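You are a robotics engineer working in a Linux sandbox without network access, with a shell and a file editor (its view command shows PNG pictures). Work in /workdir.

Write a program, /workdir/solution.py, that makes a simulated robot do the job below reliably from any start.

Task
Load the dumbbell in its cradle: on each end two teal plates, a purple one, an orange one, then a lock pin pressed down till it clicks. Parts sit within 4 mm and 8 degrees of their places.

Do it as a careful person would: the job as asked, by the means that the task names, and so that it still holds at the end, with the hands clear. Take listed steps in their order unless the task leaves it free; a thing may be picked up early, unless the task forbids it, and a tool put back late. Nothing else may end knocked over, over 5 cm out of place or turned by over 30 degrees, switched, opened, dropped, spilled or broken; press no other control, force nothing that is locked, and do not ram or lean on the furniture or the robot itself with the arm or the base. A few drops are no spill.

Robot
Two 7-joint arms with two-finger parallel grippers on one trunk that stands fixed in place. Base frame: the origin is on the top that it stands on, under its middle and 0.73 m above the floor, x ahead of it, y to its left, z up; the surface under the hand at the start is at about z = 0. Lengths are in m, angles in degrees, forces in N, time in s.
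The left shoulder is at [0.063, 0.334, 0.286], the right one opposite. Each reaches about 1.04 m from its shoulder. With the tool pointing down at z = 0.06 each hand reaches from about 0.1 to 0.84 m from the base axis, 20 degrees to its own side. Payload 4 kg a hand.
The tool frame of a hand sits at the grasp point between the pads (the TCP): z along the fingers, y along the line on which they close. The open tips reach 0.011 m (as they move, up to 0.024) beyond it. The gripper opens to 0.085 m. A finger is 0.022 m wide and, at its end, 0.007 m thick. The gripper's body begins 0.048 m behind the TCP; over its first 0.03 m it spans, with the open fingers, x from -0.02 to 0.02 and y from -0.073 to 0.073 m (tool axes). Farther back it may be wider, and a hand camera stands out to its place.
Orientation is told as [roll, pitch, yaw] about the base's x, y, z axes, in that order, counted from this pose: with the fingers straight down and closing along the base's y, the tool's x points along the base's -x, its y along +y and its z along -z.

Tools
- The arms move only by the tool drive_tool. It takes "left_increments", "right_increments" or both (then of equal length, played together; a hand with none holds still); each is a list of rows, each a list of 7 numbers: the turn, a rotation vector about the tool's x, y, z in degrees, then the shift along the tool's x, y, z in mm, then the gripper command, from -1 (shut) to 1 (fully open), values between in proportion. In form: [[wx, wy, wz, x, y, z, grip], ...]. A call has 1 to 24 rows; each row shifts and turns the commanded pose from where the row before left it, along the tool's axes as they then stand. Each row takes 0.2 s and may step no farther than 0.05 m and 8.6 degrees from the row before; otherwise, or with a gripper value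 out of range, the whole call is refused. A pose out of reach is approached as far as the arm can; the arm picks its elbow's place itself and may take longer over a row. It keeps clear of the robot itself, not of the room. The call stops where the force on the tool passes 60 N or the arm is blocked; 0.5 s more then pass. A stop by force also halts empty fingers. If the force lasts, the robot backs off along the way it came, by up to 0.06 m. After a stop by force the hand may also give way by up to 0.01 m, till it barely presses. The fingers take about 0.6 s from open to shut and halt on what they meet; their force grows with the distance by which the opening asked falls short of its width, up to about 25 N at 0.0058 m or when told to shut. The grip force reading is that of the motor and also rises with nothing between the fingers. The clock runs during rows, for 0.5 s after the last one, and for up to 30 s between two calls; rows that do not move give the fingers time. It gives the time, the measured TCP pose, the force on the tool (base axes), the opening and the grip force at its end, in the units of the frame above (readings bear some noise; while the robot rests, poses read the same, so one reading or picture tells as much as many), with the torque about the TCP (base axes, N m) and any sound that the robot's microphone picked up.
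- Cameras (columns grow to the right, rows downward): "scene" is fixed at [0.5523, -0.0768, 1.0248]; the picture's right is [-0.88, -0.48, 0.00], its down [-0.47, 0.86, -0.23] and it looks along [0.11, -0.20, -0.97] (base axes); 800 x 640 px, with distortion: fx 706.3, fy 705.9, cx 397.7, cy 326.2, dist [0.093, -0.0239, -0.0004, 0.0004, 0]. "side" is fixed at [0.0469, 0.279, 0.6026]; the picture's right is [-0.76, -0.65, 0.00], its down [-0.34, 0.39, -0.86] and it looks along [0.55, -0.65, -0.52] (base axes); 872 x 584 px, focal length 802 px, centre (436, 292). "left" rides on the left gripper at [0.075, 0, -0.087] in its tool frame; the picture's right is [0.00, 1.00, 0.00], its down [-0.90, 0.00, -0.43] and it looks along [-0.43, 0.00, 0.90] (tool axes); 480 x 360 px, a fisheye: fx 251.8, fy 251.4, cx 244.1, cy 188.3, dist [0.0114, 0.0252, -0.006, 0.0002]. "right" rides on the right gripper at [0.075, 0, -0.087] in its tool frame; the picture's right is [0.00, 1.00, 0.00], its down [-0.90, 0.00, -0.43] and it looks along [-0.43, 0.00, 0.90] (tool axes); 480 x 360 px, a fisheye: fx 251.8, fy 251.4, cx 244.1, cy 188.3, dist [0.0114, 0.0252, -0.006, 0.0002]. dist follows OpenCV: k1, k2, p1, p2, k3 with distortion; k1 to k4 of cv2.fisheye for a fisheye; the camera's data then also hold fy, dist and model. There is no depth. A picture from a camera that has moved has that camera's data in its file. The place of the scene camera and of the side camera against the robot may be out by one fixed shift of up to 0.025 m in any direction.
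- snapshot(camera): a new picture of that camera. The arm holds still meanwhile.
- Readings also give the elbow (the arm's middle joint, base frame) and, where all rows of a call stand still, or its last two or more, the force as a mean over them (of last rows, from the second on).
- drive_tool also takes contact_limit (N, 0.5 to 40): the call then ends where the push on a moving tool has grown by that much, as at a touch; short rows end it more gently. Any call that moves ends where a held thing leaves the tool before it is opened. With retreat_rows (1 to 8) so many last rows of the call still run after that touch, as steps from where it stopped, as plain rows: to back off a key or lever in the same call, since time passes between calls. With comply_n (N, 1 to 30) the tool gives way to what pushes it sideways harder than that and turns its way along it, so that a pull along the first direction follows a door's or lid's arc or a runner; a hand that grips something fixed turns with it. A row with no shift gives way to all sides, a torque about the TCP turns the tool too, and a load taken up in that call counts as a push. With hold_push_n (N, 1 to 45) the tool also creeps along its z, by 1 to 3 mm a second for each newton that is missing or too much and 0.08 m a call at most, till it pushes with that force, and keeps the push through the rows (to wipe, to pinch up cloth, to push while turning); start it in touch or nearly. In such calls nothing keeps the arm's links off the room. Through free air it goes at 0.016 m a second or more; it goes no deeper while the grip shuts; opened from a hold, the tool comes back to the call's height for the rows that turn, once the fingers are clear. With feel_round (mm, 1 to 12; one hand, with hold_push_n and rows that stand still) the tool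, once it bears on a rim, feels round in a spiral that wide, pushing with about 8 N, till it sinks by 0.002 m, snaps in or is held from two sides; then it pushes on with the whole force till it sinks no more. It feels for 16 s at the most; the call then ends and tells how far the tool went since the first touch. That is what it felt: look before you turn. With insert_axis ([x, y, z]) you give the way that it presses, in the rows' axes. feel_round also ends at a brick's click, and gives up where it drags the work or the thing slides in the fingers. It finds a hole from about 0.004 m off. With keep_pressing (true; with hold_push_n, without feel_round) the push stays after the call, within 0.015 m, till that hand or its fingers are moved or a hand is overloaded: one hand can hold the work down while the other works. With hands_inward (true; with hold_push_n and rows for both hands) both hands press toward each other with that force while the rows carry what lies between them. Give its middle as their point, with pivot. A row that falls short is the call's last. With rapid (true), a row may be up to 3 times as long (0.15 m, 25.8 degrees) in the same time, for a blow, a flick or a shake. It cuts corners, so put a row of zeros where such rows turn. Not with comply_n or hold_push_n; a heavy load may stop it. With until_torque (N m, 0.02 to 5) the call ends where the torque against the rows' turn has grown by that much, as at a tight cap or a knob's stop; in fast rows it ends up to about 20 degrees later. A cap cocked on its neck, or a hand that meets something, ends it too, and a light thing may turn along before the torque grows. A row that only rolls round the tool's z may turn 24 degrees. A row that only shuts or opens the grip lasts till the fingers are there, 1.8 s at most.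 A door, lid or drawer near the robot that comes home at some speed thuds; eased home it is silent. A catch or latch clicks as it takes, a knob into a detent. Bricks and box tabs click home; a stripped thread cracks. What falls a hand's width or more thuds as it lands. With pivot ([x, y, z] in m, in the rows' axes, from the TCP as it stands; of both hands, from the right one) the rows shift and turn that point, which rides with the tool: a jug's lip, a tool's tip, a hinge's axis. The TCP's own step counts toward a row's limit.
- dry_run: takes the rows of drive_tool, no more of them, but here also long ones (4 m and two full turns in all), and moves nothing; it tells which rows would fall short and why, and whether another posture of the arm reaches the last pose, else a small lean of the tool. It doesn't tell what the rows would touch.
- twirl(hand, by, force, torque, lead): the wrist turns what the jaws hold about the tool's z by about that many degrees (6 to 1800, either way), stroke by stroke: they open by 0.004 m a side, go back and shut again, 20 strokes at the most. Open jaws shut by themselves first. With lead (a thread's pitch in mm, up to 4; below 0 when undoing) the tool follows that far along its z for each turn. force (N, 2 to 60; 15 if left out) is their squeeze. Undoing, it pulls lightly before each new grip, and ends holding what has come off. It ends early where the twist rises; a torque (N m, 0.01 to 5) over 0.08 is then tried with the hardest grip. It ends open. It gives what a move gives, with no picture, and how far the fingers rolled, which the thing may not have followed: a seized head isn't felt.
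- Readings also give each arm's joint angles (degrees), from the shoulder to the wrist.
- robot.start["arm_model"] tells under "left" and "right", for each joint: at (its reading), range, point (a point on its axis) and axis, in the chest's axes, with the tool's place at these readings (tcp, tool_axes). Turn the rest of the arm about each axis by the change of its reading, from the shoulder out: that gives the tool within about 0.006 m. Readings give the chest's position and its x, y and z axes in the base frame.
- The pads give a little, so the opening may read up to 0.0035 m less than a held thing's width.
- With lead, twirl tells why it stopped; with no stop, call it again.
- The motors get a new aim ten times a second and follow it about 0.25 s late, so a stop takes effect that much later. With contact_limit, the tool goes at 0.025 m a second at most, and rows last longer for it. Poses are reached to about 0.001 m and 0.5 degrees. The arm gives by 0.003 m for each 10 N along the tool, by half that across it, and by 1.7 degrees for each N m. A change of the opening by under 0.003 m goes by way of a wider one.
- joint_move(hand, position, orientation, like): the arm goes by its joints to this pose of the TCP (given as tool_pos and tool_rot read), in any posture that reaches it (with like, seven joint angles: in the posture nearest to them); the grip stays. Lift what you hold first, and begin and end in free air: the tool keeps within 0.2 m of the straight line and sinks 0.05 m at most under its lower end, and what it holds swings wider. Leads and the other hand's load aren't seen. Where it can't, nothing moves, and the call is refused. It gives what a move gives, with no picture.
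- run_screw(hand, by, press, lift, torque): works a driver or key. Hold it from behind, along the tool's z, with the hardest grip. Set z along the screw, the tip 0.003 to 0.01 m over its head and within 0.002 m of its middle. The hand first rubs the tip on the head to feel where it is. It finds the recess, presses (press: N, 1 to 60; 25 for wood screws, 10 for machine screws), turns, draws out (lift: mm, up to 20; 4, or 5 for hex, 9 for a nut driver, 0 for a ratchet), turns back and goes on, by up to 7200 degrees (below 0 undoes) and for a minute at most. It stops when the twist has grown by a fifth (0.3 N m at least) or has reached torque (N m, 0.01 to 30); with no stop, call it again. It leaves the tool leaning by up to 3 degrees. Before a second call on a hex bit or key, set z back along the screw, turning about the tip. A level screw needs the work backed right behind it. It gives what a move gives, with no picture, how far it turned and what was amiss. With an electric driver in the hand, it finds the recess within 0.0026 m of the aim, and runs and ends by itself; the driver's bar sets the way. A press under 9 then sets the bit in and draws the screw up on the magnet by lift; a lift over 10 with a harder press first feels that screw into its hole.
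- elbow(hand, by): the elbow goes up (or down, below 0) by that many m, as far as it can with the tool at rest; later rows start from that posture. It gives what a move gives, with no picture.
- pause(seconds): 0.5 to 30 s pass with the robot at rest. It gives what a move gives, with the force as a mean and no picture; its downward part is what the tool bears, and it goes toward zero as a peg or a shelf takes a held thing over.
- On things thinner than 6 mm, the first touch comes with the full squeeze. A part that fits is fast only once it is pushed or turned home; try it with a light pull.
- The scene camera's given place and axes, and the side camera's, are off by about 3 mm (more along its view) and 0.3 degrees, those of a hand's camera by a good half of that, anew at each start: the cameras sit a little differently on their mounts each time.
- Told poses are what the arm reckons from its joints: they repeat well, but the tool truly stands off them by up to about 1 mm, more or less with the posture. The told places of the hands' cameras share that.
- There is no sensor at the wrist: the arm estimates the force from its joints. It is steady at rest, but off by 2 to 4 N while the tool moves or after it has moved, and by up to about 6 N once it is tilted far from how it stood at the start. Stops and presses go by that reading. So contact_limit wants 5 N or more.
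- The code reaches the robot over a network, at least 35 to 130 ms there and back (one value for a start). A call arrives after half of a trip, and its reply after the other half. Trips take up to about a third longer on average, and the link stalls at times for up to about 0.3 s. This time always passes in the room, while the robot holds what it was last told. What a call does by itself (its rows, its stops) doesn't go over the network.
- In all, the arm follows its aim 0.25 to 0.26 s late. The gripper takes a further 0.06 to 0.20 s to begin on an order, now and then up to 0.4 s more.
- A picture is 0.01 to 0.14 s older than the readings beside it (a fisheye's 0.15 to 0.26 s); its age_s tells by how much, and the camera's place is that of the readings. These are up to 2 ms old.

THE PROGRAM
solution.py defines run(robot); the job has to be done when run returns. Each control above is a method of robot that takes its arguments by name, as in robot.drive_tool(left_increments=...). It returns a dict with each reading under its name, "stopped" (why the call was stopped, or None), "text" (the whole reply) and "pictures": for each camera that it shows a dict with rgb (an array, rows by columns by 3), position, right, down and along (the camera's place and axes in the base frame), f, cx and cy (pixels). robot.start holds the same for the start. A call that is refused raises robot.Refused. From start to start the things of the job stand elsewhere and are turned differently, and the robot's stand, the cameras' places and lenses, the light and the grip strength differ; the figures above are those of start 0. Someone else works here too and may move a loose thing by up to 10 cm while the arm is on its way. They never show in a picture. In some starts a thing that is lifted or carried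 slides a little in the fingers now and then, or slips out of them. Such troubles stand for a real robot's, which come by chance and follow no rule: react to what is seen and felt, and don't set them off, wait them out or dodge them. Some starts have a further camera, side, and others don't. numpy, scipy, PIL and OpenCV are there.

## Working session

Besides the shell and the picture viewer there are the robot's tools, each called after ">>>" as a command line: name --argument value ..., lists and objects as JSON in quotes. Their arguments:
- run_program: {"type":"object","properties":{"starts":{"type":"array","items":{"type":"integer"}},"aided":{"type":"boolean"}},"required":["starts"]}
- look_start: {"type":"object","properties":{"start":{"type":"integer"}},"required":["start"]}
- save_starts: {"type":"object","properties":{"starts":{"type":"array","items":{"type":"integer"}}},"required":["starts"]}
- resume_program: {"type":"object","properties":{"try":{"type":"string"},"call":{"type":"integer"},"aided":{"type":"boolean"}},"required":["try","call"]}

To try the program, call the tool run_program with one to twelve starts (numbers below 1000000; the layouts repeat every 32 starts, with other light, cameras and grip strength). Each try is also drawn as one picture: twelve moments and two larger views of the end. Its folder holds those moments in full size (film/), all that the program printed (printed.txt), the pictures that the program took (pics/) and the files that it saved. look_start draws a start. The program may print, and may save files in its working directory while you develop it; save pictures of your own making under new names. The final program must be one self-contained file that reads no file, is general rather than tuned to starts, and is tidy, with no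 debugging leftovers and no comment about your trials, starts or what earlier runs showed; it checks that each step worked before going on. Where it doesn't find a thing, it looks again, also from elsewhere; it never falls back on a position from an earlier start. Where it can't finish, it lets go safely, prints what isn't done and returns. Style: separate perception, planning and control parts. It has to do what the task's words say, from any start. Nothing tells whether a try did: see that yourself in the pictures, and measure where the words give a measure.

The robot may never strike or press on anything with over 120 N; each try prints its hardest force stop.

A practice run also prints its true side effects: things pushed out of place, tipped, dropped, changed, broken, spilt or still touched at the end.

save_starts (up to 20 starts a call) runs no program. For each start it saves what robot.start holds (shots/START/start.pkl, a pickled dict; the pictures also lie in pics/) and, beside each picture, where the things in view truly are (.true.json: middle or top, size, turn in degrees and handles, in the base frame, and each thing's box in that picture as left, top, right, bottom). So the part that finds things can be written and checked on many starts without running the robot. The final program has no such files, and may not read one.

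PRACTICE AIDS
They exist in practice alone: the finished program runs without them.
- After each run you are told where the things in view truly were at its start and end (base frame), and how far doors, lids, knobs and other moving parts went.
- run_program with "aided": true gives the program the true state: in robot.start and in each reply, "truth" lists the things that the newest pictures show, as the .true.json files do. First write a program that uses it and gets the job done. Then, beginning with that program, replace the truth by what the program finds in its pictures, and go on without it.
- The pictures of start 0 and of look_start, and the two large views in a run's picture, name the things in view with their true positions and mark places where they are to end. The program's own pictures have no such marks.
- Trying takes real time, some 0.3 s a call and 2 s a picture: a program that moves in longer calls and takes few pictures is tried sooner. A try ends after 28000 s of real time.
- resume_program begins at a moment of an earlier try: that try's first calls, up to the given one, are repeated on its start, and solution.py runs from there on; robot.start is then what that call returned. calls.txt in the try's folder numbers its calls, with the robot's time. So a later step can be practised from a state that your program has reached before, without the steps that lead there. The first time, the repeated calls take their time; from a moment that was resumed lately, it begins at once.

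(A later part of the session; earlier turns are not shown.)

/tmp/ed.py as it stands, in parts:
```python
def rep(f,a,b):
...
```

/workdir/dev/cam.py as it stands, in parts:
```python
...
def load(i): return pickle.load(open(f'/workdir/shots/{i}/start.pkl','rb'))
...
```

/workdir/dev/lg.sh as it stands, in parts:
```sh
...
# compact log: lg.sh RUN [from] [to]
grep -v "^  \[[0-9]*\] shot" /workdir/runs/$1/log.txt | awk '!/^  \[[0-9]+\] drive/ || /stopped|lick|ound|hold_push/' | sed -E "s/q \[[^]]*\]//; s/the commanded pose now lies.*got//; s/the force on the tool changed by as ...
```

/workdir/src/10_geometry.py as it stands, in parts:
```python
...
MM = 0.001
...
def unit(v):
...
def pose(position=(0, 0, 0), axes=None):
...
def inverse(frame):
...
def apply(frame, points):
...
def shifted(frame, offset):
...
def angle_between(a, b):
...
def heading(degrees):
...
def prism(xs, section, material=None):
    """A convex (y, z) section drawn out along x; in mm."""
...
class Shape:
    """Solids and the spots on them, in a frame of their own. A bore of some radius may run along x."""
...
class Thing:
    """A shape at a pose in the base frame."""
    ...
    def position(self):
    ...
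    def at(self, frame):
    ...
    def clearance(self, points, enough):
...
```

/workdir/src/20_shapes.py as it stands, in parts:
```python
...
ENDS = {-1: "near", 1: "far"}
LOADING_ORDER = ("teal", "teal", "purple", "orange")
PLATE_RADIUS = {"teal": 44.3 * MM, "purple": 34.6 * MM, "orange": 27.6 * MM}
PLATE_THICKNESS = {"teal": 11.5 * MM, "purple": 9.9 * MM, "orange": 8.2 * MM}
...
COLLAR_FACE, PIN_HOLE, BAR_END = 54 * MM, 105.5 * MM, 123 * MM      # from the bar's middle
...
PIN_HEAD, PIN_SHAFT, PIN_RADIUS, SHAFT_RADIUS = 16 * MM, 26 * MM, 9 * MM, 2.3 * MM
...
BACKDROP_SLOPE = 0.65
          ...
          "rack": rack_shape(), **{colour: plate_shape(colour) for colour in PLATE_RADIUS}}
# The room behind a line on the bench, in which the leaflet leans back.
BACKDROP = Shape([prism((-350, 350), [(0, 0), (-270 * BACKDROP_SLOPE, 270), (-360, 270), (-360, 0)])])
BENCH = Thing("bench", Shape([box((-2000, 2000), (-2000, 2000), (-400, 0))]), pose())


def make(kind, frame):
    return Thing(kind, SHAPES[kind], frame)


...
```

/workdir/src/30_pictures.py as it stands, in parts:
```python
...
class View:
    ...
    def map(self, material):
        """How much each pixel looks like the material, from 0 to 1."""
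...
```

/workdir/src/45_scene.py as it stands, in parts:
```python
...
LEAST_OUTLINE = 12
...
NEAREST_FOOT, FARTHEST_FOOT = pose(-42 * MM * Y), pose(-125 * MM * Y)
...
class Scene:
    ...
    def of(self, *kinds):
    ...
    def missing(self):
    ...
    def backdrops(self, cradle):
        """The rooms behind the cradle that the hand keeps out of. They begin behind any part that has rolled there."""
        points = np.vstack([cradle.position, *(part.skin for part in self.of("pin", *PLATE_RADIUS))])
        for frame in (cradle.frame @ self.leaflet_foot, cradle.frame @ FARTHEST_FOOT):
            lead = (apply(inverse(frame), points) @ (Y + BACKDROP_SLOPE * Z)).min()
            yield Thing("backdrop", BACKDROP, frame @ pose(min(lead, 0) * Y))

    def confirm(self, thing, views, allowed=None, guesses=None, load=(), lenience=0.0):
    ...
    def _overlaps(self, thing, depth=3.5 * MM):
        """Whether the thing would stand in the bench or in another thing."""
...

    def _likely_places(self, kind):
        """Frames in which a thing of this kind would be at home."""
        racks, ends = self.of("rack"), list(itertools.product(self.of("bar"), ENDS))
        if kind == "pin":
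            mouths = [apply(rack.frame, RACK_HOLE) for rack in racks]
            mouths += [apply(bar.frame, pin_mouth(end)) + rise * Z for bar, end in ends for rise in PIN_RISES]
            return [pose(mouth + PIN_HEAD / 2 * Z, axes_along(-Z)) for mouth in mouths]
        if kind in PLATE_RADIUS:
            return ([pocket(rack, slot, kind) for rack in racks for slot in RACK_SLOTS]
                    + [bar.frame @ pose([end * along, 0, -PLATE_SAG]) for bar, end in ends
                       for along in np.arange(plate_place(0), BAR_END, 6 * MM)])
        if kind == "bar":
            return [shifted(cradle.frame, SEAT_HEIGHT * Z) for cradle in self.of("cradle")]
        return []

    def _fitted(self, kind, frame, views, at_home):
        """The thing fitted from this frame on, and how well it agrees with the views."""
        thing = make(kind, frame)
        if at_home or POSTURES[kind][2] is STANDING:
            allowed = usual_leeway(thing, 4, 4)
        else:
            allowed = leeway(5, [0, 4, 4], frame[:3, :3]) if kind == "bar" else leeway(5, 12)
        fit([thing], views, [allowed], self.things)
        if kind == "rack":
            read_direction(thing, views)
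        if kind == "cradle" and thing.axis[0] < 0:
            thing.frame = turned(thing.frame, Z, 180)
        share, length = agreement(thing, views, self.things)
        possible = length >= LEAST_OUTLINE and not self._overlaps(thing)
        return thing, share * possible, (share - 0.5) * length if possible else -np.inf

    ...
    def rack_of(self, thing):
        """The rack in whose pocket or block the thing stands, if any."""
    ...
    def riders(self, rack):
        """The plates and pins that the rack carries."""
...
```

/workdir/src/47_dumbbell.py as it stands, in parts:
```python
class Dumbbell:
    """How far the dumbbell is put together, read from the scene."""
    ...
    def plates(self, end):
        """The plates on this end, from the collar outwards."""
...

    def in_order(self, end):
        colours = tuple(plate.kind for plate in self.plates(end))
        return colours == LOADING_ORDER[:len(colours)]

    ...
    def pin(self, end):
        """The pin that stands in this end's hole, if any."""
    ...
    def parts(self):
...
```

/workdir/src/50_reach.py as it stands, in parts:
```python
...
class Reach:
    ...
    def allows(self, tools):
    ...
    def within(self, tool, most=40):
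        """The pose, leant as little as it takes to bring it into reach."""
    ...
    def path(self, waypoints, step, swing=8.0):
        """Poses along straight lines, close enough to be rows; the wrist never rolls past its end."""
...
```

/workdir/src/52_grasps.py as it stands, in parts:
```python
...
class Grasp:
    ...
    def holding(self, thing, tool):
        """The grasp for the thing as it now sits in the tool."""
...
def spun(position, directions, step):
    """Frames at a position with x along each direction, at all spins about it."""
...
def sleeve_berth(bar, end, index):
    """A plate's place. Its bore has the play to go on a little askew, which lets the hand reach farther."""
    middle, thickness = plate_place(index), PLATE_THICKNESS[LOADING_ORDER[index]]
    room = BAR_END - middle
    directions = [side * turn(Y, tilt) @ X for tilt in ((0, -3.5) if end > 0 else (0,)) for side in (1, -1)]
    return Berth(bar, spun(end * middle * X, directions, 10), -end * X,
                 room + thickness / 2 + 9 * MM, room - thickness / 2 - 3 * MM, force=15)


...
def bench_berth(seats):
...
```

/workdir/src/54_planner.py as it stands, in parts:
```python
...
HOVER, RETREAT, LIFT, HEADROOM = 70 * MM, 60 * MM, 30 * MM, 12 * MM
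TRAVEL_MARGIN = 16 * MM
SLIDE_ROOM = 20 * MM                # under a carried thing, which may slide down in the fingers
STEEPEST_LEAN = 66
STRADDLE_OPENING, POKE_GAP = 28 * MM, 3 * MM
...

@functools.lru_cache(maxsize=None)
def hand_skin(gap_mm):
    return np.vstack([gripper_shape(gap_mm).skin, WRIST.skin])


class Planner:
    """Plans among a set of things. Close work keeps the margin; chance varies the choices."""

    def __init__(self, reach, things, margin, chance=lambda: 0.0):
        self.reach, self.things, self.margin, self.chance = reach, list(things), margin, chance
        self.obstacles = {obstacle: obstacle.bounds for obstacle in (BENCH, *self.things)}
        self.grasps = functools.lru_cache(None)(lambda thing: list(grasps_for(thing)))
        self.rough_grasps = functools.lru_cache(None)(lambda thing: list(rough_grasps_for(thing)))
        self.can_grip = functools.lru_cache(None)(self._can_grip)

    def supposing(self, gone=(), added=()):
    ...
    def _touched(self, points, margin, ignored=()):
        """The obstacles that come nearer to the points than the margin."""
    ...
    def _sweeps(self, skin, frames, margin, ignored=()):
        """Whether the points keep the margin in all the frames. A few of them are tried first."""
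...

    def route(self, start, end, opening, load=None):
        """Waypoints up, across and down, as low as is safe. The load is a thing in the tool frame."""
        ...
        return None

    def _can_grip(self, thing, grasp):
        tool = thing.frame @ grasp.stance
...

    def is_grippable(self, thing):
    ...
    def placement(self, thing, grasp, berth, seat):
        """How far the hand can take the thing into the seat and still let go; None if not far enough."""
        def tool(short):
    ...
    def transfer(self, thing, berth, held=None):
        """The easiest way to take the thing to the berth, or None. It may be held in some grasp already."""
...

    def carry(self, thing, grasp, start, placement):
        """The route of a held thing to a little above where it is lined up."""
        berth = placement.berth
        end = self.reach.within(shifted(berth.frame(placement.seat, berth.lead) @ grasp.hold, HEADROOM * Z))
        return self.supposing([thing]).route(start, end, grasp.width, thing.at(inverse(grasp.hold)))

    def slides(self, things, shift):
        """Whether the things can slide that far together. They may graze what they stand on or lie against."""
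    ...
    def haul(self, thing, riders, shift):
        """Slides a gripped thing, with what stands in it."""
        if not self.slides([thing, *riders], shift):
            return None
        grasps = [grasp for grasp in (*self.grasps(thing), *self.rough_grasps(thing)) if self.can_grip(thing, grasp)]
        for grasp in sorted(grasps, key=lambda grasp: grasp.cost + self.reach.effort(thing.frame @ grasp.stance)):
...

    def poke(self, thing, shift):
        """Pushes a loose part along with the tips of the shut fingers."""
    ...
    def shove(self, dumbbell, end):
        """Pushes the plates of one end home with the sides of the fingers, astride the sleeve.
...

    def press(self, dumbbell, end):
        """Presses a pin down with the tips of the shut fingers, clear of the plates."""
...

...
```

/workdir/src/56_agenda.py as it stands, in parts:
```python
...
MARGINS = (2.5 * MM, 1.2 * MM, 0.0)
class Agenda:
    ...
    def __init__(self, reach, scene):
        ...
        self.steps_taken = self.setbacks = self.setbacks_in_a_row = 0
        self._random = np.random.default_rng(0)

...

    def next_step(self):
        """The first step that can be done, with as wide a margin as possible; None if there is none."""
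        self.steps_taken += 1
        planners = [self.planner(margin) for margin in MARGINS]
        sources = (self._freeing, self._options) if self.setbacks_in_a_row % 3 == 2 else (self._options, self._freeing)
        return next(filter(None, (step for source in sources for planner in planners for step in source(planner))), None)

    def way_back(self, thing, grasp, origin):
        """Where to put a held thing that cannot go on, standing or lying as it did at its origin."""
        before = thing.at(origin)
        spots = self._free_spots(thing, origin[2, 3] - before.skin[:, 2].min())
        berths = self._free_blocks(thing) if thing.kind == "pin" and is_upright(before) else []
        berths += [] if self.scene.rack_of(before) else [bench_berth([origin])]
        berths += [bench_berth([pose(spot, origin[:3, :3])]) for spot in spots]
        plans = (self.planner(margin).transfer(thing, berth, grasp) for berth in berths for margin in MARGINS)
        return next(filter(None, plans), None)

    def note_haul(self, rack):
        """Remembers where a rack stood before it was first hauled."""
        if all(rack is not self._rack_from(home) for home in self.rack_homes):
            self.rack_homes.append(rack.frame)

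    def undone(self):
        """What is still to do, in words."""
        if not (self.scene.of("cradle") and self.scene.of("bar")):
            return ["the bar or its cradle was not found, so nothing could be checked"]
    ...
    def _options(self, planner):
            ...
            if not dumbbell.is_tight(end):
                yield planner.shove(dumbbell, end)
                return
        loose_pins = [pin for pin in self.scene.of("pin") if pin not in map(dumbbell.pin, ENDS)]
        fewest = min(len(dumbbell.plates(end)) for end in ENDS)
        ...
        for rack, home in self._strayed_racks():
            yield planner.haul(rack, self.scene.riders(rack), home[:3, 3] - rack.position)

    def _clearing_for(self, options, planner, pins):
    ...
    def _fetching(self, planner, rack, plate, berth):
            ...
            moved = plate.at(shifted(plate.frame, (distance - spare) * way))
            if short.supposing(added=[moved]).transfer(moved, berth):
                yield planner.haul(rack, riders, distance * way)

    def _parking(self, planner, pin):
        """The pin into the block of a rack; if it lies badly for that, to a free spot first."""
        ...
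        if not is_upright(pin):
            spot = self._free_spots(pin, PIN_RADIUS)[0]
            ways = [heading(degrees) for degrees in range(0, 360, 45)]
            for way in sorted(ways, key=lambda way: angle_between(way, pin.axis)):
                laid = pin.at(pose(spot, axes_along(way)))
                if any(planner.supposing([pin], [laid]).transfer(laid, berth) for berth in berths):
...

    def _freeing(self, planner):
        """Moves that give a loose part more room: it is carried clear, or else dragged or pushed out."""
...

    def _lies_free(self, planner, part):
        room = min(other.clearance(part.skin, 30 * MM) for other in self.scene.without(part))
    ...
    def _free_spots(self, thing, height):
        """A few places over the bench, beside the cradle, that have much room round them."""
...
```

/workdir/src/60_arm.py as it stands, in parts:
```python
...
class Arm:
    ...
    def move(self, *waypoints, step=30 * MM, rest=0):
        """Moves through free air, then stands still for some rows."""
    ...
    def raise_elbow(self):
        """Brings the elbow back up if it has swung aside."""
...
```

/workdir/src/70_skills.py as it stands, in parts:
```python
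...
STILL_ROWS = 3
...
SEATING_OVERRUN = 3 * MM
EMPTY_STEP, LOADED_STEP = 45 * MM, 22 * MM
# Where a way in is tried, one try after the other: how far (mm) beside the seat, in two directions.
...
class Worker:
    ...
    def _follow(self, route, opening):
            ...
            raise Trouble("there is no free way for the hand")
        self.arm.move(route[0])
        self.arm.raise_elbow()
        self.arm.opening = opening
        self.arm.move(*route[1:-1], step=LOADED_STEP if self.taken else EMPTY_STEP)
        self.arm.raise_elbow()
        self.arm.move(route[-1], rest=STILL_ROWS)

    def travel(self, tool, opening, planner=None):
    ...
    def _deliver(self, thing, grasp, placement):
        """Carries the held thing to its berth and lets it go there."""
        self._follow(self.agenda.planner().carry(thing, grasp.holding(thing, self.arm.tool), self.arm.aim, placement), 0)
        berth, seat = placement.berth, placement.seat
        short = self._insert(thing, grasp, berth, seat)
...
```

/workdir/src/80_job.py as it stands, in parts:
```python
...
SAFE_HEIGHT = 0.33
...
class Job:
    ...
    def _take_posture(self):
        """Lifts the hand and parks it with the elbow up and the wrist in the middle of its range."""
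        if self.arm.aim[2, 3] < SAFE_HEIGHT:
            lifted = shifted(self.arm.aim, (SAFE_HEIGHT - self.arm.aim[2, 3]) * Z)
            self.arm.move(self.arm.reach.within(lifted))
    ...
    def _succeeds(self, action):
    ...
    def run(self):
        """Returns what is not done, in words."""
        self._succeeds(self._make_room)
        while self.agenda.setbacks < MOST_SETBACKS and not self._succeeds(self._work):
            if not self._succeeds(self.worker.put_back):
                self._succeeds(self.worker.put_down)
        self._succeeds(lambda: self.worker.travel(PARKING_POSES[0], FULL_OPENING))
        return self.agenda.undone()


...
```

View /workdir/v/a.png

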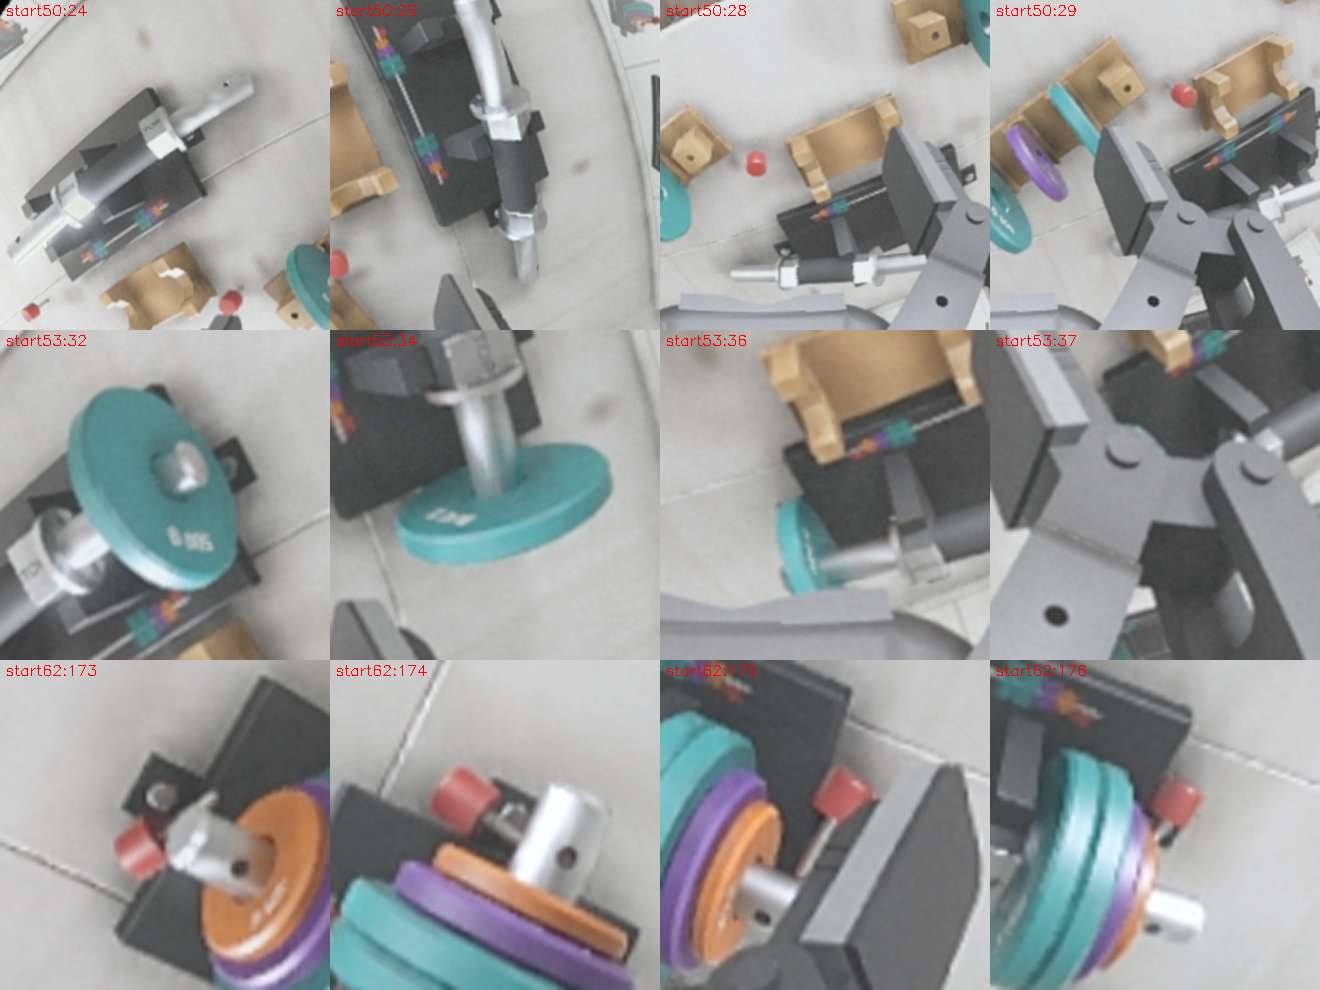

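```bash
cd /workdir; sed -n '168,196p;236,259p' runs/018_start53/log.txt | grep -v "\] shot" | sed -E "s/the commanded pose now lies.*got//; s/the force on the tool changed by as much as was asked/CONTACT/; s/\(right hand\)//; s/    confirm/ c/; s/, /,/g; s/q \[[^]]*\]//" | cut -c1-150; cat src/40_search.py
```

```text
  [118] drive 3  t 197.9 [413.6,-563.7,172.7] [-0.2,0.0,-87.7] F [0.5,0.2,-6.8] gap 11.8 29.9  
  [119] drive 6  t 199.7 [403.2,-459.4,172.4] [0.5,-6.6,-90.1] F [0.1,-1.4,-5.0] gap 11.8 29.7  
  [120] drive 6  t 201.4 [402.7,-460.1,108.6] [0.5,-6.7,-90.1] F [-0.2,-1.7,-4.2] gap 11.8 29.8  
 c teal True a0.88/116 moved [0.8,-0.0,0.5] 0.5deg err [0.9,0.3,-0.7] tilt 90
 c bar True a0.78/106 moved [0.3,-0.5,0.0] 0.0deg err [0.8,-0.6,-0.0] tilt 0
  [122] drive 4  t 203.0 [402.6,-460.8,96.3] [0.4,-6.7,-90.1] F [0.7,-0.3,-4.6] gap 11.8 29.4  
  [123] drive 8 {'contact_limit': 15} t 205.2 [426.0,-460.8,96.7] [0.4,-6.7,-90.1] F [-1.7,-0.4,-0.8] gap 26.2 1.0  
>> DROP plate [417.0,-461.0,97.0]
  [124] drive 4  t 206.9 [425.7,-460.8,96.4] [0.4,-6.7,-90.1] F [-2.1,-1.0,-0.6] gap 11.8 29.7  
    feel short 37.2
  [125] drive 1  t 208.0 [426.4,-460.7,96.6] [0.4,-6.7,-90.1] F [0.0,0.3,0.4] gap 18.2 0.0  
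  [126] drive 7  t 210.0 [425.6,-452.9,156.2] [0.4,-6.7,-90.1] F [-0.1,-0.2,-1.0] gap 18.2 0.1  
 c bar False a0.17/123 moved [0.0,0.0,0.0] 0.0deg err [2.8,-0.6,-5.0] tilt 6
 c teal True a0.77/106 moved [-0.2,0.0,-0.0] 0.4deg err [0.6,-0.5,6.0] tilt 91
STEP Stroke teal [426.6,-465.5,58.0]  cpu 25
  [128] drive 12  t 213.1 [400.6,-450.5,155.4] [10.2,0.1,-179.9] F [0.0,0.0,0.1] gap 28.5 0.1  
  [129] drive 4  t 214.4 [400.8,-450.9,144.0] [10.2,0.0,-179.7] F [-0.7,1.2,0.8] gap 28.5 0.0  
  [130] drive 15 {'contact_limit': 10} t 218.0 [400.6,-463.2,74.0] [10.2,0.0,-179.7] F [-0.1,-1.0,0.4] gap 28.5 0.1  
    feel short -1.7
  [131] drive 23 {'contact_limit': 18} t 220.8 [419.2,-462.3,75.9] [10.1,-0.6,-179.9] F [-1.5,-0.5,0.6] gap 28.5 0.4  stopped in row 11 : CONTACT;  
    feel short 48.1
  [132] drive 1  t 221.6 [414.0,-462.9,74.6] [10.1,0.1,-179.9] F [0.2,-0.2,-0.4] gap 28.5 0.2  
  [133] drive 7  t 223.5 [413.9,-452.8,133.9] [10.1,0.1,-179.9] F [0.4,-0.6,-1.3] gap 28.5 0.1  
 c bar True a0.47/70 moved [-2.9,0.5,-0.0] 0.0deg err [-0.1,-0.1,-5.0] tilt 6
 c teal False a0.00/123 moved [0.0,0.0,0.0] 0.0deg err [43.1,-0.0,5.0] tilt 87
>> Setback: the teal plate is not where it should be.
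SURVEY missing [] cradle [540,-465,0]  | rack [728,-264,0]  | rack [360,-272,0]  | teal [315,-270,54]  | teal [683,-261,55]  | teal [817,-269,54]  | p
 c bar True a0.83/195 moved [0.2,1.4,5.7] 5.9deg err [0.5,0.4,0.8] tilt 6
    examine_bar False roll 6 offset [-0.8,0.4,5.8] err [0.5,0.3,0.8] tilt 6
  [160] drive 21  t 265.8 [541.0,-519.8,200.9] [-0.2,-19.7,90.6] F [0.8,-1.0,0.1] gap 84.7 0.1  
  [161] drive 5  t 267.4 [541.0,-519.9,164.3] [-0.2,-19.6,90.2] F [1.4,0.2,1.2] gap 84.7 0.0  
  [163] drive 24  t 272.8 [539.6,-424.0,164.0] [5.9,-12.8,-115.7] F [-0.2,-1.7,-0.6] gap 84.7 0.1  
  [164] drive 4  t 274.1 [539.5,-408.2,164.2] [0.1,-19.7,-89.5] F [0.1,-0.5,-0.6] gap 84.7 0.1  
  [165] drive 4  t 275.5 [539.5,-408.5,164.1] [0.1,-19.7,-89.7] F [-0.3,0.2,-0.9] gap 84.7 0.0  
 c bar True a0.70/263 moved [0.1,-0.3,-0.4] 0.6deg err [0.6,0.0,0.5] tilt 6
    examine_bar False roll 6 offset [-0.7,0.1,5.5] err [0.6,0.1,0.5] tilt 6
STEP Stroke teal [436.4,-464.8,53.5]  cpu 32
  [167] drive 14  t 279.2 [401.5,-465.6,163.8] [0.1,6.2,-179.6] F [0.1,1.7,-0.8] gap 28.5 0.1  
  [168] drive 4  t 280.5 [401.9,-465.0,136.9] [0.1,6.1,-179.4] F [0.1,-1.9,1.5] gap 28.5 0.0  
  [169] drive 15 {'contact_limit': 10} t 284.1 [410.0,-465.2,66.8] [0.1,6.1,-179.4] F [-1.5,1.0,0.0] gap 28.5 0.1  
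    feel short -0.7
  [170] drive 19 {'contact_limit': 18} t 286.2 [417.0,-464.9,67.8] [0.1,5.2,-179.9] F [-0.6,-0.2,0.1] gap 28.5 0.0  stopped in row 8 : CONTACT;  
    feel short 47.7
  [171] drive 1  t 287.0 [412.4,-465.7,67.2] [0.1,6.0,-179.4] F [0.7,0.0,-0.3] gap 28.5 0.1  
  [172] drive 7  t 289.0 [405.7,-465.0,126.7] [0.2,6.1,-179.4] F [-0.9,0.2,-0.9] gap 28.5 0.1  
 c teal False a0.00/140 moved [0.0,0.0,0.0] 0.0deg err [44.2,0.4,5.2] tilt 87
>> Setback: the teal plate is not where it should be.
# ======================================================================================
# Perception, part 2: searching the views for a thing that may be anywhere on the bench
# ======================================================================================

def ring(radius, count, x=0.0):
    angles = np.arange(count) * 2 * np.pi / count
    return np.column_stack([np.full(count, x), radius * np.cos(angles), radius * np.sin(angles)])


def lattice(xs, ys, zs):
    return np.array(list(itertools.product(xs, ys, zs)), float) * MM


def border(half_x, half_y, z):
    return np.vstack([lattice(np.linspace(-half_x, half_x, 9), (-half_y, half_y), [z]),
                      lattice((-half_x, half_x), np.array([-0.5, 0.5]) * half_y, [z]).repeat(2, 0)])


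def plate_pattern(colour):
    radius = PLATE_RADIUS[colour]
    return [(colour, np.vstack([ring(radius - 3 * MM, 16), ring(0.6 * radius, 6)]), 1.0),
            (colour, ring(radius + 6 * MM, 12), -0.4)]


SLEEVE_XS = (-116, -98, -80, -62, 62, 80, 98, 116)

# For each kind: points of its own frame, the material that they show, and whether it speaks
# for the thing (weight above 0) or against it. The first entry is the thing's main colour.
PATTERNS = {
    **{colour: plate_pattern(colour) for colour in PLATE_RADIUS},
    "pin": [("red", np.vstack([ring(6.5 * MM, 5, 6 * MM), ring(6.5 * MM, 5, -6 * MM)]), 0.8),
            ("red", ring(16 * MM, 8), -0.4), ("edge", lattice((20, 25, 30), [0], [0]), 0.2)],
    "bar": [("black", lattice((-26, -13, 0, 13, 26), (-8, 0, 8), [0]), 0.55),
            ("steel", lattice((-41, 41), (-8, 0, 8), [0]), 0.3), ("black", lattice(SLEEVE_XS, (-4, 4), [0]), -0.7),
            ("edge", lattice(SLEEVE_XS, (-9.5, 9.5), [0]), 0.5), ("edge", lattice(SLEEVE_XS, (-19, 19), [0]), -0.2)],
    "cradle": [("black", np.vstack([border(93, 48, 12), lattice((-105, 105), (-7, 7), [4])]), 0.8),
               ("black", border(107, 62, 6), -0.7), ("edge", border(99, 54, 10), 0.4)],
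    "rack": [("rack", border(104, 25, 10), 1.0), ("wood", border(117, 38, 8), -0.7),
             ("wood", lattice((82, 98), (-8, 8), [38]), 0.3), ("plate", lattice(RACK_SLOTS, [0], [55]), 0.3)],
    "rest": [("wood", border(50, 25, 12), 1.0), ("wood", border(64, 40, 8), -0.7)],
}


def attitudes(pitches, yaw_span, yaw_step):
    """Axes whose x points up or down by the pitches, at all yaws."""
    return np.array([turn(Z, yaw) @ turn(Y, pitch) for pitch in pitches
                     for yaw in np.arange(0, yaw_span, yaw_step if abs(pitch) < 90 else yaw_span)])


STANDING = np.array([1.0, 1.0, 0.0, 0.0, 0.0, 1.0])
LOOSE = np.ones(6)

# For each kind: the heights (mm) and attitudes to try, and which of its six freedoms it has.
POSTURES = {
    **{colour: (np.arange(5, 70, 10), attitudes((0, -35, 35, 90), 180, 20), LOOSE) for colour in PLATE_RADIUS},
    "pin": (np.array([9, 20, 33, 46, 62, 78]), attitudes((0, -90, 90), 360, 20), LOOSE),
    "bar": (np.array([20, 32, 45, 60]), attitudes([0], 180, 6), LOOSE * [1, 1, 1, 0, 0.5, 0.5]),
    "cradle": (np.array([0]), attitudes([0], 180, 10), STANDING),
    "rack": (np.array([0]), attitudes([0], 360, 10), STANDING),
    "rest": (np.array([0]), attitudes([0], 180, 10), STANDING),
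}


class Search:
    """Rates poses by the colours that the views show at the points of a kind's pattern."""

    SHRINK = 2

    def __init__(self, views, low, high):
        self.views, self.low, self.high = views, low, high
        self.random = np.random.default_rng(0)
        self.rays, self.depths, self.known = [], [], []
        for view in views:
            rows, columns = np.mgrid[:view.rgb.shape[0]:self.SHRINK, :view.rgb.shape[1]:self.SHRINK]
            pixels = np.stack([columns, rows], -1)
            self.rays.append(view.rays(pixels.reshape(-1, 2)))
            self.depths.append(np.where(view.covers(pixels), np.float32(9), np.float32(0)))
            for blocker in view.blockers:
                self._cover(len(self.rays) - 1, blocker)

    def _cover(self, index, thing):
        eye, rays, depth = self.views[index].eye, self.rays[index], self.depths[index].reshape(-1)
        towards = apply(thing.frame, (thing.shape.low + thing.shape.high) / 2) - eye
        radius = np.linalg.norm(thing.shape.high - thing.shape.low) / 2
        near = towards @ towards - (rays @ towards) ** 2 < radius ** 2
        depth[near] = np.minimum(depth[near], thing.cast(eye, rays[near])[0])

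    def add(self, thing):
        """From now on, what lies in or behind this thing counts as unseen."""
        self.known.append(thing)
        for index in range(len(self.views)):
            self._cover(index, thing)

    def evidence(self, material, points, cell=None):
        """For each row of points: their mean likeness to the material, and the share of them in sight."""
        shape, points = points.shape[:-1], points.reshape(-1, 3)
        source = slice(None)
        if cell:
            cells = np.rint(points / cell).astype(np.int64)
            _, first, source = np.unique(cells @ [1 << 24, 1 << 12, 1], return_index=True, return_inverse=True)
            points = cells[first] * cell
        total, count = 0, 0
        for view, depth in zip(self.views, self.depths):
            pixels = view.project(points)
            column, row = np.rint(pixels / self.SHRINK).astype(int).T
            nearest = depth[row.clip(0, depth.shape[0] - 1), column.clip(0, depth.shape[1] - 1)]
            seen = (np.linalg.norm(points - view.eye, axis=-1) < nearest + 2 * MM) & view.covers(pixels)
            total = total + ndimage.map_coordinates(view.map(material), pixels.T[::-1], order=1) * seen
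            count = count + seen
        total, count = (values[source].reshape(shape).sum(-1) for values in (total, count))
        return total / np.maximum(count, 1), count / (shape[-1] * len(self.views))

    def rate(self, kind, frames, cell=None):
        score, sight = 0, None
        for material, points, weight in PATTERNS[kind]:
            placed = points @ frames[:, :3, :3].transpose(0, 2, 1) + frames[:, None, :3, 3]
            likeness, share = self.evidence(material, placed, cell)
            score, sight = score + weight * likeness, share if sight is None else sight
        return score * np.minimum(sight / 0.25, 1)

    def _seeds(self, kind, most):
        """Places at which the views agree on the kind's main colour."""
        xs, ys = (np.arange(low, high, 6 * MM) for low, high in zip(self.low, self.high))
        places = np.stack(np.meshgrid(xs, ys, POSTURES[kind][0] * MM), -1).reshape(-1, 3)
        for thing in self.known:
            if thing.kind == "rack" and POSTURES[kind][2] is STANDING:
                places = places[(np.abs(apply(inverse(thing.frame), places)) > thing.shape.high + 20 * MM).any(1)]
        around = np.vstack([np.eye(3), -np.eye(3)]) * (16 if kind in PLATE_RADIUS else 4) * MM
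        likeness, _ = self.evidence(PATTERNS[kind][0][0], np.maximum(places, [-9, -9, 9 * MM])[:, None] + around,
                                    3 * MM)
        best = np.argsort(-likeness - 0.2 * self.random.random(len(places)) * (likeness > 0.3))[:most]
        return places[best[likeness[best] > 0.3]]

    def climb(self, kind, frames, shift=6 * MM, angle=np.radians(10)):
        """Each frame moved to a better rated one nearby, and their ratings."""
        count, tries = len(frames), 40
        for scale in (1, 1, 0.6, 0.6, 0.35, 0.2):
            twists = self.random.normal(size=(count, tries, 6)) * scale * POSTURES[kind][2]
            twists *= self.random.random((count, tries, 6)) < 0.6
            twists[:, 0] = 0
            steps = np.tile(np.eye(4), (count, tries, 1, 1))
            steps[..., :3, :3] = Rotation.from_rotvec(twists[..., 3:].reshape(-1, 3) * angle).as_matrix(
                ).reshape(count, tries, 3, 3)
            steps[..., :3, 3] = twists[..., :3] * shift
            trials = frames[:, None] @ steps
            scores = self.rate(kind, trials.reshape(-1, 4, 4)).reshape(count, tries)
            frames = trials[np.arange(count), scores.argmax(1)]
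        return frames, scores.max(1)

    def candidates(self, kind, count):
        """The best rated poses that differ from each other, best first, with their ratings."""
        axes = POSTURES[kind][1]
        seeds = self._seeds(kind, 60000 // len(axes))
        if not len(seeds):
            return []
        frames = np.tile(np.eye(4), (len(seeds), len(axes), 1, 1))
        frames[..., :3, :3], frames[..., :3, 3] = axes, seeds[:, None]
        frames = frames.reshape(-1, 4, 4)
        frames, _ = self._distinct(frames, self.rate(kind, frames, 3 * MM), 3 * count)
        return list(zip(*self._distinct(*self.climb(kind, frames), count)))

    @staticmethod
    def _distinct(frames, scores, count):
        chosen, left = [], np.ones(len(frames), bool)
        while len(chosen) < count and left.any():
            best = np.flatnonzero(left)[scores[left].argmax()]
            chosen.append(best)
            left &= np.linalg.norm(frames[:, :3, 3] - frames[best, :3, 3], axis=1) > 16 * MM
        return frames[chosen], scores[chosen]
```

```bash
cd /workdir; export OMP_NUM_THREADS=1 OPENBLAS_NUM_THREADS=1; cp -r src /workdir/v/src_ctx10_start; python3 - <<'E'
exec(open('/workdir/dev/ed.py').read())
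# G posture
rep('80_job.py','''        if self.arm.aim[2, 3] < SAFE_HEIGHT:
            lifted''','''        if self.arm.aim[2, 3] < SAFE_HEIGHT - 30 * MM:
            lifted''')
rep('80_job.py','''        self._succeeds(self._make_room)
''','''        self._succeeds(self._make_room)
        self._succeeds(self._take_posture)
''')
rep('80_job.py','''                self._succeeds(self.worker.put_down)
''','''                self._succeeds(self.worker.put_down)
            if self.arm.cramped and not self.worker.taken:
                self._succeeds(self._take_posture)
''')
# A routes
rep('54_planner.py','''TRAVEL_MARGIN = 16 * MM
SLIDE_ROOM = 20 * MM                # under''','''TRAVEL_MARGIN = 16 * MM
END_ZONE, END_MARGIN = 60 * MM, 6 * MM      # where a carry begins and ends, the things have just been seen
SLIDE_ROOM = 12 * MM                # under''')
s=open('/workdir/src/54_planner.py').read()
a=s.index('    def route(self');b=s.index('    def _can_grip')
s=s[:a]+'''    def _crossing(self, ends, corner):
        """Poses from one end to the other: straight, or by way of a corner."""
        if corner is not None:
            straight = self.reach.path(ends, 20 * MM)
            before, after = (np.linalg.norm(corner - tool[:3, 3]) for tool in ends)
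            bend = straight[int(before / (before + after) * (len(straight) - 1))]
            ends = [ends[0], pose(corner, bend[:3, :3]), ends[1]]
        return [ends[0], *map(self.reach.within, self.reach.path(ends, 40 * MM))]

    def _is_roomy(self, across, skin, load):
        """Whether the hand, and the load that it may have, keep their margins on the way across."""
        tools = np.array([across[0], *self.reach.path(across, 14 * MM if load else 20 * MM)])
        distances = np.linalg.norm(tools[:, None, :3, 3] - tools[[0, -1], :3, 3], axis=-1)
        at_ends = distances.min(1) < END_ZONE
        end_margin = np.clip(distances.max() / 2, MM, END_MARGIN if load else TRAVEL_MARGIN)
        return all(self._sweeps(skin, frames, margin)
                   and (load is None or self._sweeps(load.skin, pose(-SLIDE_ROOM * Z) @ frames, margin))
                   for frames, margin in ((tools[~at_ends], TRAVEL_MARGIN), (tools[at_ends], end_margin))
                   if len(frames))

    def route(self, start, end, opening, load=None, corners=()):
        """Waypoints up, across and down, as low as is safe.

        The load is a thing in the tool frame. By one of the corners (x, y), the way may lead round obstacles.
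        """
        skin = hand_skin(round(opening / MM))
        skin = skin if load is None else np.vstack([skin, load.skin])
        beside = [list(self._touched(apply(tool, skin), MM)) for tool in (start, end)]
        lowest = (min if corners else max)(start[2, 3], end[2, 3])
        for height in np.arange(lowest, 0.42, 8 * MM if corners else 15 * MM):
            ends = [self.reach.within(shifted(tool, max(height - tool[2, 3], 0) * Z)) for tool in (start, end)]
            legs = [self.reach.path(leg, 10 * MM) for leg in zip((start, end), ends)]
            if not self._is_roomy(ends[:1], skin, load) or not self._is_roomy(ends[1:], skin, load):
                continue
            for corner in (None, *(np.r_[corner, height] for corner in corners)):
                across = self._crossing(ends, corner)
                if (self.reach.allows(across[1:]) and self._is_roomy(across, skin, load)
                        and all(self._sweeps(skin, leg, MM, near) for leg, near in zip(legs, beside))):
                    return [*across, end]
        return None

'''+s[b:]
s=s.replace('''            if not self._is_roomy(ends[:1], skin, load) or not self._is_roomy(ends[1:], skin, load):
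                continue
''','')
open('/workdir/src/54_planner.py','w').write(s)
rep('54_planner.py','''    def carry(self, thing, grasp, start, placement):
        """The route of a held thing to a little above where it is lined up."""
        berth = placement.berth
        end = self.reach.within(shifted(berth.frame(placement.seat, berth.lead) @ grasp.hold, HEADROOM * Z))
        return self.supposing([thing]).route(start, end, grasp.width, thing.at(inverse(grasp.hold)))
''','''    def carry(self, thing, grasp, start, placement, low=False):
        """The route of a held thing to a little above where it is lined up.

        A low route goes round things rather than over them, so that what slips does not fall far.
        """
        berth = placement.berth
        end = self.reach.within(shifted(berth.frame(placement.seat, berth.lead) @ grasp.hold, HEADROOM * Z))
        corners = corners_between(start[:2, 3], end[:2, 3]) if low else ()
        return self.supposing([thing]).route(start, end, grasp.width, thing.at(inverse(grasp.hold)), corners)
''')
rep('54_planner.py','''class Planner:
''','''def corners_between(start, end):
    """Places for a bend in the way between two places, the shortest ways first."""
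    low, high = np.minimum(start, end) - (40 * MM, 0), np.maximum(start, end) + (40 * MM, 0)
    corners = np.array(list(itertools.product(*np.linspace(low, high, 5).T)))
    lengths = np.linalg.norm(corners - start, axis=1) + np.linalg.norm(corners - end, axis=1)
    return list(corners[np.argsort(lengths)])


class Planner:
''')
rep('70_skills.py','''        self._follow(self.agenda.planner().carry(thing, grasp.holding(thing, self.arm.tool), self.arm.aim, placement), 0)
''','''        held = grasp.holding(thing, self.arm.tool)
        self._follow(self.agenda.planner().carry(thing, held, self.arm.aim, placement, low=True), 0)
''')
rep('70_skills.py','EMPTY_STEP, LOADED_STEP = 45 * MM, 22 * MM','EMPTY_STEP, LOADED_STEP = 45 * MM, 14 * MM')
rep('70_skills.py','''        self.arm.move(route[0])
        self.arm.raise_elbow()
        self.arm.opening = opening
        self.arm.move(*route[1:-1], step=LOADED_STEP if self.taken else EMPTY_STEP)
        self.arm.raise_elbow()
        self.arm.move(route[-1], rest=STILL_ROWS)
''','''        step = LOADED_STEP if self.taken else EMPTY_STEP
        self.arm.move(route[0], step=min(step, 30 * MM))
        self.arm.raise_elbow()
        self.arm.opening = opening
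        self.arm.move(*route[1:-1], step=step)
        self.arm.raise_elbow()
        self.arm.move(route[-1], step=min(step, 30 * MM), rest=STILL_ROWS)
''')
# B backdrop
rep('20_shapes.py','''# The room behind a line on the bench, in which the leaflet leans back.
BACKDROP = Shape([prism((-350, 350), [(0, 0), (-270 * BACKDROP_SLOPE, 270), (-360, 270), (-360, 0)])])
''','')
rep('20_shapes.py','''def make(kind, frame):''','''@functools.lru_cache(maxsize=None)
def backdrop_shape(cut_mm):
    """The room behind a line on the bench, in which the leaflet leans back. Its toe may be cut off."""
    top, back = max(270 * BACKDROP_SLOPE, cut_mm), cut_mm + 360
    return Shape([prism((-350, 350), [(-cut_mm, 0), (-cut_mm, min(cut_mm / BACKDROP_SLOPE, 270)),
                                      (-top, 270), (-back, 270), (-back, 0)])])


def make(kind, frame):''')
rep('45_scene.py','''        """The rooms behind the cradle that the hand keeps out of. They begin behind any part that has rolled there."""
        points = np.vstack([cradle.position, *(part.skin for part in self.of("pin", *PLATE_RADIUS))])
        for frame in (cradle.frame @ self.leaflet_foot, cradle.frame @ FARTHEST_FOOT):
            lead = (apply(inverse(frame), points) @ (Y + BACKDROP_SLOPE * Z)).min()
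            yield Thing("backdrop", BACKDROP, frame @ pose(min(lead, 0) * Y))
''','''        """The rooms behind the cradle that the hand keeps out of, cut back behind any part that has rolled there."""
        points = np.vstack([cradle.position, *(part.skin for part in self.of("pin", *PLATE_RADIUS))])
        for frame in (cradle.frame @ self.leaflet_foot, cradle.frame @ FARTHEST_FOOT):
            local = apply(inverse(frame), points)
            cut = -local[local @ (Y + BACKDROP_SLOPE * Z) < 0, 1].min(initial=0)
            yield Thing("backdrop", backdrop_shape(round(cut / MM)), frame)
''')
# E
rep('52_grasps.py','''room + thickness / 2 + 9 * MM, room - thickness / 2 - 3 * MM, force=15)''','''room + thickness / 2 + 9 * MM, min(room - thickness / 2 - 3 * MM, 28 * MM), force=15)''')
rep('54_planner.py','''        """Slides a gripped thing, with what stands in it."""
        if not self.slides([thing, *riders], shift):
            return None
''','''        """Slides a gripped thing, with what stands in it."""
''')
s=open('/workdir/src/56_agenda.py').read()
a=s.index('    def next_step(self');b=s.index('    def way_back')
s=s[:a]+'''    def next_step(self):
        """The first step that can be done, with as wide a margin as possible; None if there is none."""
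        self.steps_taken += 1
        step = next(filter(None, self._steps([self.planner(margin) for margin in MARGINS])), None)
        if step:
            self._last_place = step.thing.position.copy()
        return step

    def _steps(self, planners):
        """The job's own steps. A loose part is moved for no other gain if it balks, or if they lead nowhere."""
        dumbbell = Dumbbell(self.scene)
        loose = [part for part in self.scene.of(*PLATE_RADIUS, "pin")
                 if part not in dumbbell.parts() and not self.scene.rack_of(part)]
        if self.setbacks_in_a_row % 3 == 2:
            balking = [part for part in loose if np.linalg.norm(part.position - self._last_place) < 25 * MM]
            for part, planner in itertools.product(balking, planners):
                yield from self._freeing(planner, part)
        for planner in planners:
            yield from self._options(planner)
        wanted = [part for part in loose if part.kind == dumbbell.next_kind()]
        hemmed_in = [part for part in loose if part not in wanted and not self._lies_free(planners[0], part)]
        for part, planner in itertools.product(wanted + hemmed_in, planners):
            yield from self._freeing(planner, part)

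'''+s[b:]
a=s.index('    def _freeing(self');b=s.index('    def _lies_free')
s=s[:a]+'''    def _freeing(self, planner, part):
        """Moves that give a loose part more room: it is carried clear, or else dragged or pushed out."""
        if part.kind == "pin":
            yield from self._parking(planner, part)
        level = [heading(degrees) for degrees in range(0, 360, 30)]
        postures = ([(PIN_RADIUS, level)] if part.kind == "pin" else
                    [(PLATE_RADIUS[part.kind], level), (PLATE_THICKNESS[part.kind] / 2, [Z, -Z])])
        for height, directions in postures:
            for spot in self._free_spots(part, height):
                yield planner.transfer(part, bench_berth(spun(spot, directions, 15)))
        outward = self._free_spots(part, 0)[0] - part.position
        ways = sorted(map(heading, range(0, 360, 20)), key=lambda way: planner.chance() - way @ unit(outward))
        for way, distance in itertools.product(ways, (60 * MM, 40 * MM, 25 * MM)):
            moved = part.at(shifted(part.frame, distance * way))
            if planner.slides([part], distance * way) and planner.supposing([part], [moved]).is_grippable(moved):
                yield planner.haul(part, [], distance * way) or planner.poke(part, distance * way)

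'''+s[b:]
open('/workdir/src/56_agenda.py','w').write(s)
rep('56_agenda.py','''        self._random = np''','''        self._last_place = np.zeros(3)
        self._random = np''')
rep('56_agenda.py','''                yield planner.shove(dumbbell, end)
                return
''','''                yield planner.shove(dumbbell, end) if dumbbell.seated else planner.pull_off(dumbbell, end)
                return
''')
rep('54_planner.py','''    def press(self, dumbbell, end):''','''    def pull_off(self, dumbbell, end):
        """Draws the outermost plate off the sleeve. Left near the sleeve's end, its weight tips the bar."""
        plate = dumbbell.plates(end)[-1]
        outward = unit((plate.position - dumbbell.bar.position) * [1, 1, 0])
        along = np.linalg.norm(plate.position - dumbbell.bar.position)
        return self.haul(plate, [], (BAR_END + 30 * MM - along) * outward)

    def press(self, dumbbell, end):''')
rep('56_agenda.py','''            yield planner.haul(rack, self.scene.riders(rack), home[:3, 3] - rack.position)
''','''            riders, shift = self.scene.riders(rack), home[:3, 3] - rack.position
            if planner.slides([rack, *riders], shift):
                yield planner.haul(rack, riders, shift)
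''')
rep('56_agenda.py','''            if short.supposing(added=[moved]).transfer(moved, berth):
''','''            if planner.slides([rack, *riders], distance * way) and short.supposing(added=[moved]).transfer(moved, berth):
''')
rep('56_agenda.py','''            spot = self._free_spots(pin, PIN_RADIUS)[0]
            ways = [heading(degrees) for degrees in range(0, 360, 45)]
            for way in sorted(ways, key=lambda way: angle_between(way, pin.axis)):
''','''            ways = sorted(map(heading, range(0, 360, 45)), key=lambda way: angle_between(way, pin.axis))
            for spot, way in itertools.product(self._free_spots(pin, PIN_RADIUS), ways):
''')
rep('47_dumbbell.py','''    def in_order(self, end):''','''    def next_kind(self):
        """What has to be put in its place next."""
        return (*LOADING_ORDER, "pin", "pin")[min(len(self.plates(end)) for end in ENDS)] if self.seated else "bar"

    def in_order(self, end):''')
# F floating
rep('45_scene.py','''    def _likely_places(self, kind):''','''    def _floats(self, thing):
        """Whether nothing would bear the thing. That is known only once all that could bear it is found."""
        if set(self.missing()) - {thing.kind, "pin"}:
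            return False
        return all(other.clearance(thing.skin, 6 * MM) > 5 * MM for other in (BENCH, *self.things))

    def _likely_places(self, kind):''')
rep('45_scene.py','''length >= LEAST_OUTLINE and not self._overlaps(thing)
''','''length >= LEAST_OUTLINE and not self._overlaps(thing) and not self._floats(thing)
''')
E
cat dev/t_plan.py; grep -n "def clearance" -A12 src/10_geometry.py; grep -n "def prism" -A6 src/10_geometry.py; grep -n "BACKDROP\b" -r src dev/*.py | head
```

```text
exec(open('/workdir/dev/lib.py').read())
import time
R=pickle.load(open('/workdir/v/truth_scenes.pkl','rb'))
def desc(r,t): 
    l,y=r._lean_and_yaw(t);return 'y%.0f l%.0f s%.0f'%(y,lean_of(t),np.linalg.norm(r.span(t))*1e3)
def one(a):
    s,sign=a
    sc=Scene();sc.things=[make(k,f) for k,f in R[s][0]];true_foot(s,sc)
    if not sc.of('rest'): sc.things.append(make('rest',pose([.54,-.285,0])))
    bar=sc.one('bar');t=R[s][1][0]
    if t>20: bar.frame=turned(bar.frame,bar.axis,sign*t)
    reach=Reach(load(s),'right');ag=Agenda(reach,sc);out=[];T0=time.time();here=pose([.4,-.3,.25],downward(180))
    for n in range(45):
        t0=time.time();st=None
        for m in MARGINS:
            st=next(filter(None,ag._options(ag.planner(m))),None)
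            if st: break
        dt=time.time()-t0
        if st is None: break
        flag=(' M%.1f'%(m*1e3) if m<.002 else '')+(' [%.0fs]'%dt if dt>2.5 else '')
        P=ag.planner()
        if isinstance(st,Transfer):
            p=st.placement;a=st.thing.frame@st.grasp.stance;f=p.berth.frame(p.seat,p.short)
            if not P.route(here,reach.backed(a,HOVER),st.grasp.opening): flag+=' NOROUTE'
            txt='%s>%s(%s|%s sh%.0f c%.1f)'%(st.thing.kind,p.berth.host.kind,desc(reach,a),desc(reach,f@st.grasp.hold),p.short*1e3,st.grasp.cost)
            here=reach.backed(f@st.grasp.hold,RETREAT)
            st.thing.frame=f
            if st.thing.kind=='pin' and p.berth.host.kind!='bench': st.thing.frame=p.berth.frame(p.seat,.005*(p.berth.host.kind=='bar'))
            if st.thing.kind=='bar' and Dumbbell(sc).seated: st.thing.frame=shifted(sc.one('cradle').frame,SEAT_HEIGHT*Z)
            if st.thing.kind in PLATE_RADIUS and not VERB and not flag: txt=st.thing.kind[0]+'%.0f'%(lean_of(a)/10)
            elif not VERB and not flag and max(lean_of(a),lean_of(f@st.grasp.hold))<5 and st.grasp.cost<1: txt='%s>%s'%(st.thing.kind,p.berth.host.kind)
        elif isinstance(st,Haul):
            d=st.goal[:3,3]-st.thing.position;txt='HAUL%s'%(d[:2]*1e3).round();a=st.thing.frame@st.grasp.stance
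            if not P.route(here,reach.backed(a,HOVER),st.grasp.opening): flag+=' NOROUTE'
            if not ag.rack_homes: ag.rack_homes.append(st.thing.frame)
            for x in [*sc.riders(st.thing),st.thing]: x.frame=shifted(x.frame,d)
            here=reach.backed(shifted(a,d),RETREAT)
        else:
            if not P.route(here,reach.backed(st.start,HOVER),st.opening): flag+=' NOROUTE'
            D=Dumbbell(sc);here=reach.backed(st.end,HOVER);txt='.' if not flag else '.(%s)'%desc(reach,st.start)
            for e in ENDS:
                if st.thing in D.plates(e): st.thing.frame=shifted(st.thing.frame,-e*D.looseness(e)*D.bar.axis)
                if st.thing is D.pin(e): st.thing.frame=shifted(st.thing.frame,-D.pin_rise(e)*Z);sc.clicked.append(st.thing)
        out.append(txt+flag)
    print(s,sign,'t%.0f'%(time.time()-T0),'UNDONE %s'%ag.undone()[:2] if ag.undone() else 'ok',' '.join(out),flush=True)
VERB='-v' in sys.argv
S=[int(x) for x in sys.argv[1:] if x!='-v'] or range(32)
from multiprocessing import Pool
J=[(s,g) for s in S for g in ((1,-1) if R[s][1][0]>20 else (1,))]
if len(J)==1:
    import cProfile,pstats;cProfile.run("one(J[0])","/tmp/prof");pstats.Stats("/tmp/prof").sort_stats("cumtime").print_stats(22)
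else:
    with Pool(2) as P: P.map(one,J,1)
243:    def clearance(self, points, enough):
244-        return self.distances(points, enough).min(initial=enough)
245-
246-    def cast(self, eye, rays):
247-        """For each ray, how far it runs to this thing and the material that it meets."""
248-        origin, local = apply(inverse(self.frame), eye), rays @ self.frame[:3, :3]
249-        depths = np.array([solid.entry(origin, local) for solid in self.shape.solids])
250-        materials = np.array([solid.material or "" for solid in self.shape.solids])
251-        return depths.min(0), materials[depths.argmin(0)]
162:def prism(xs, section, material=None):
163-    """A convex (y, z) section drawn out along x; in mm."""
164-    return Solid(np.array([(x, y, z) for x in xs for y, z in section]) * MM, material)
165-
166-
167-def lathe(profile, material=None, sides=40):
168-    """A convex (x, radius) profile turned about the x axis; in mm."""
```

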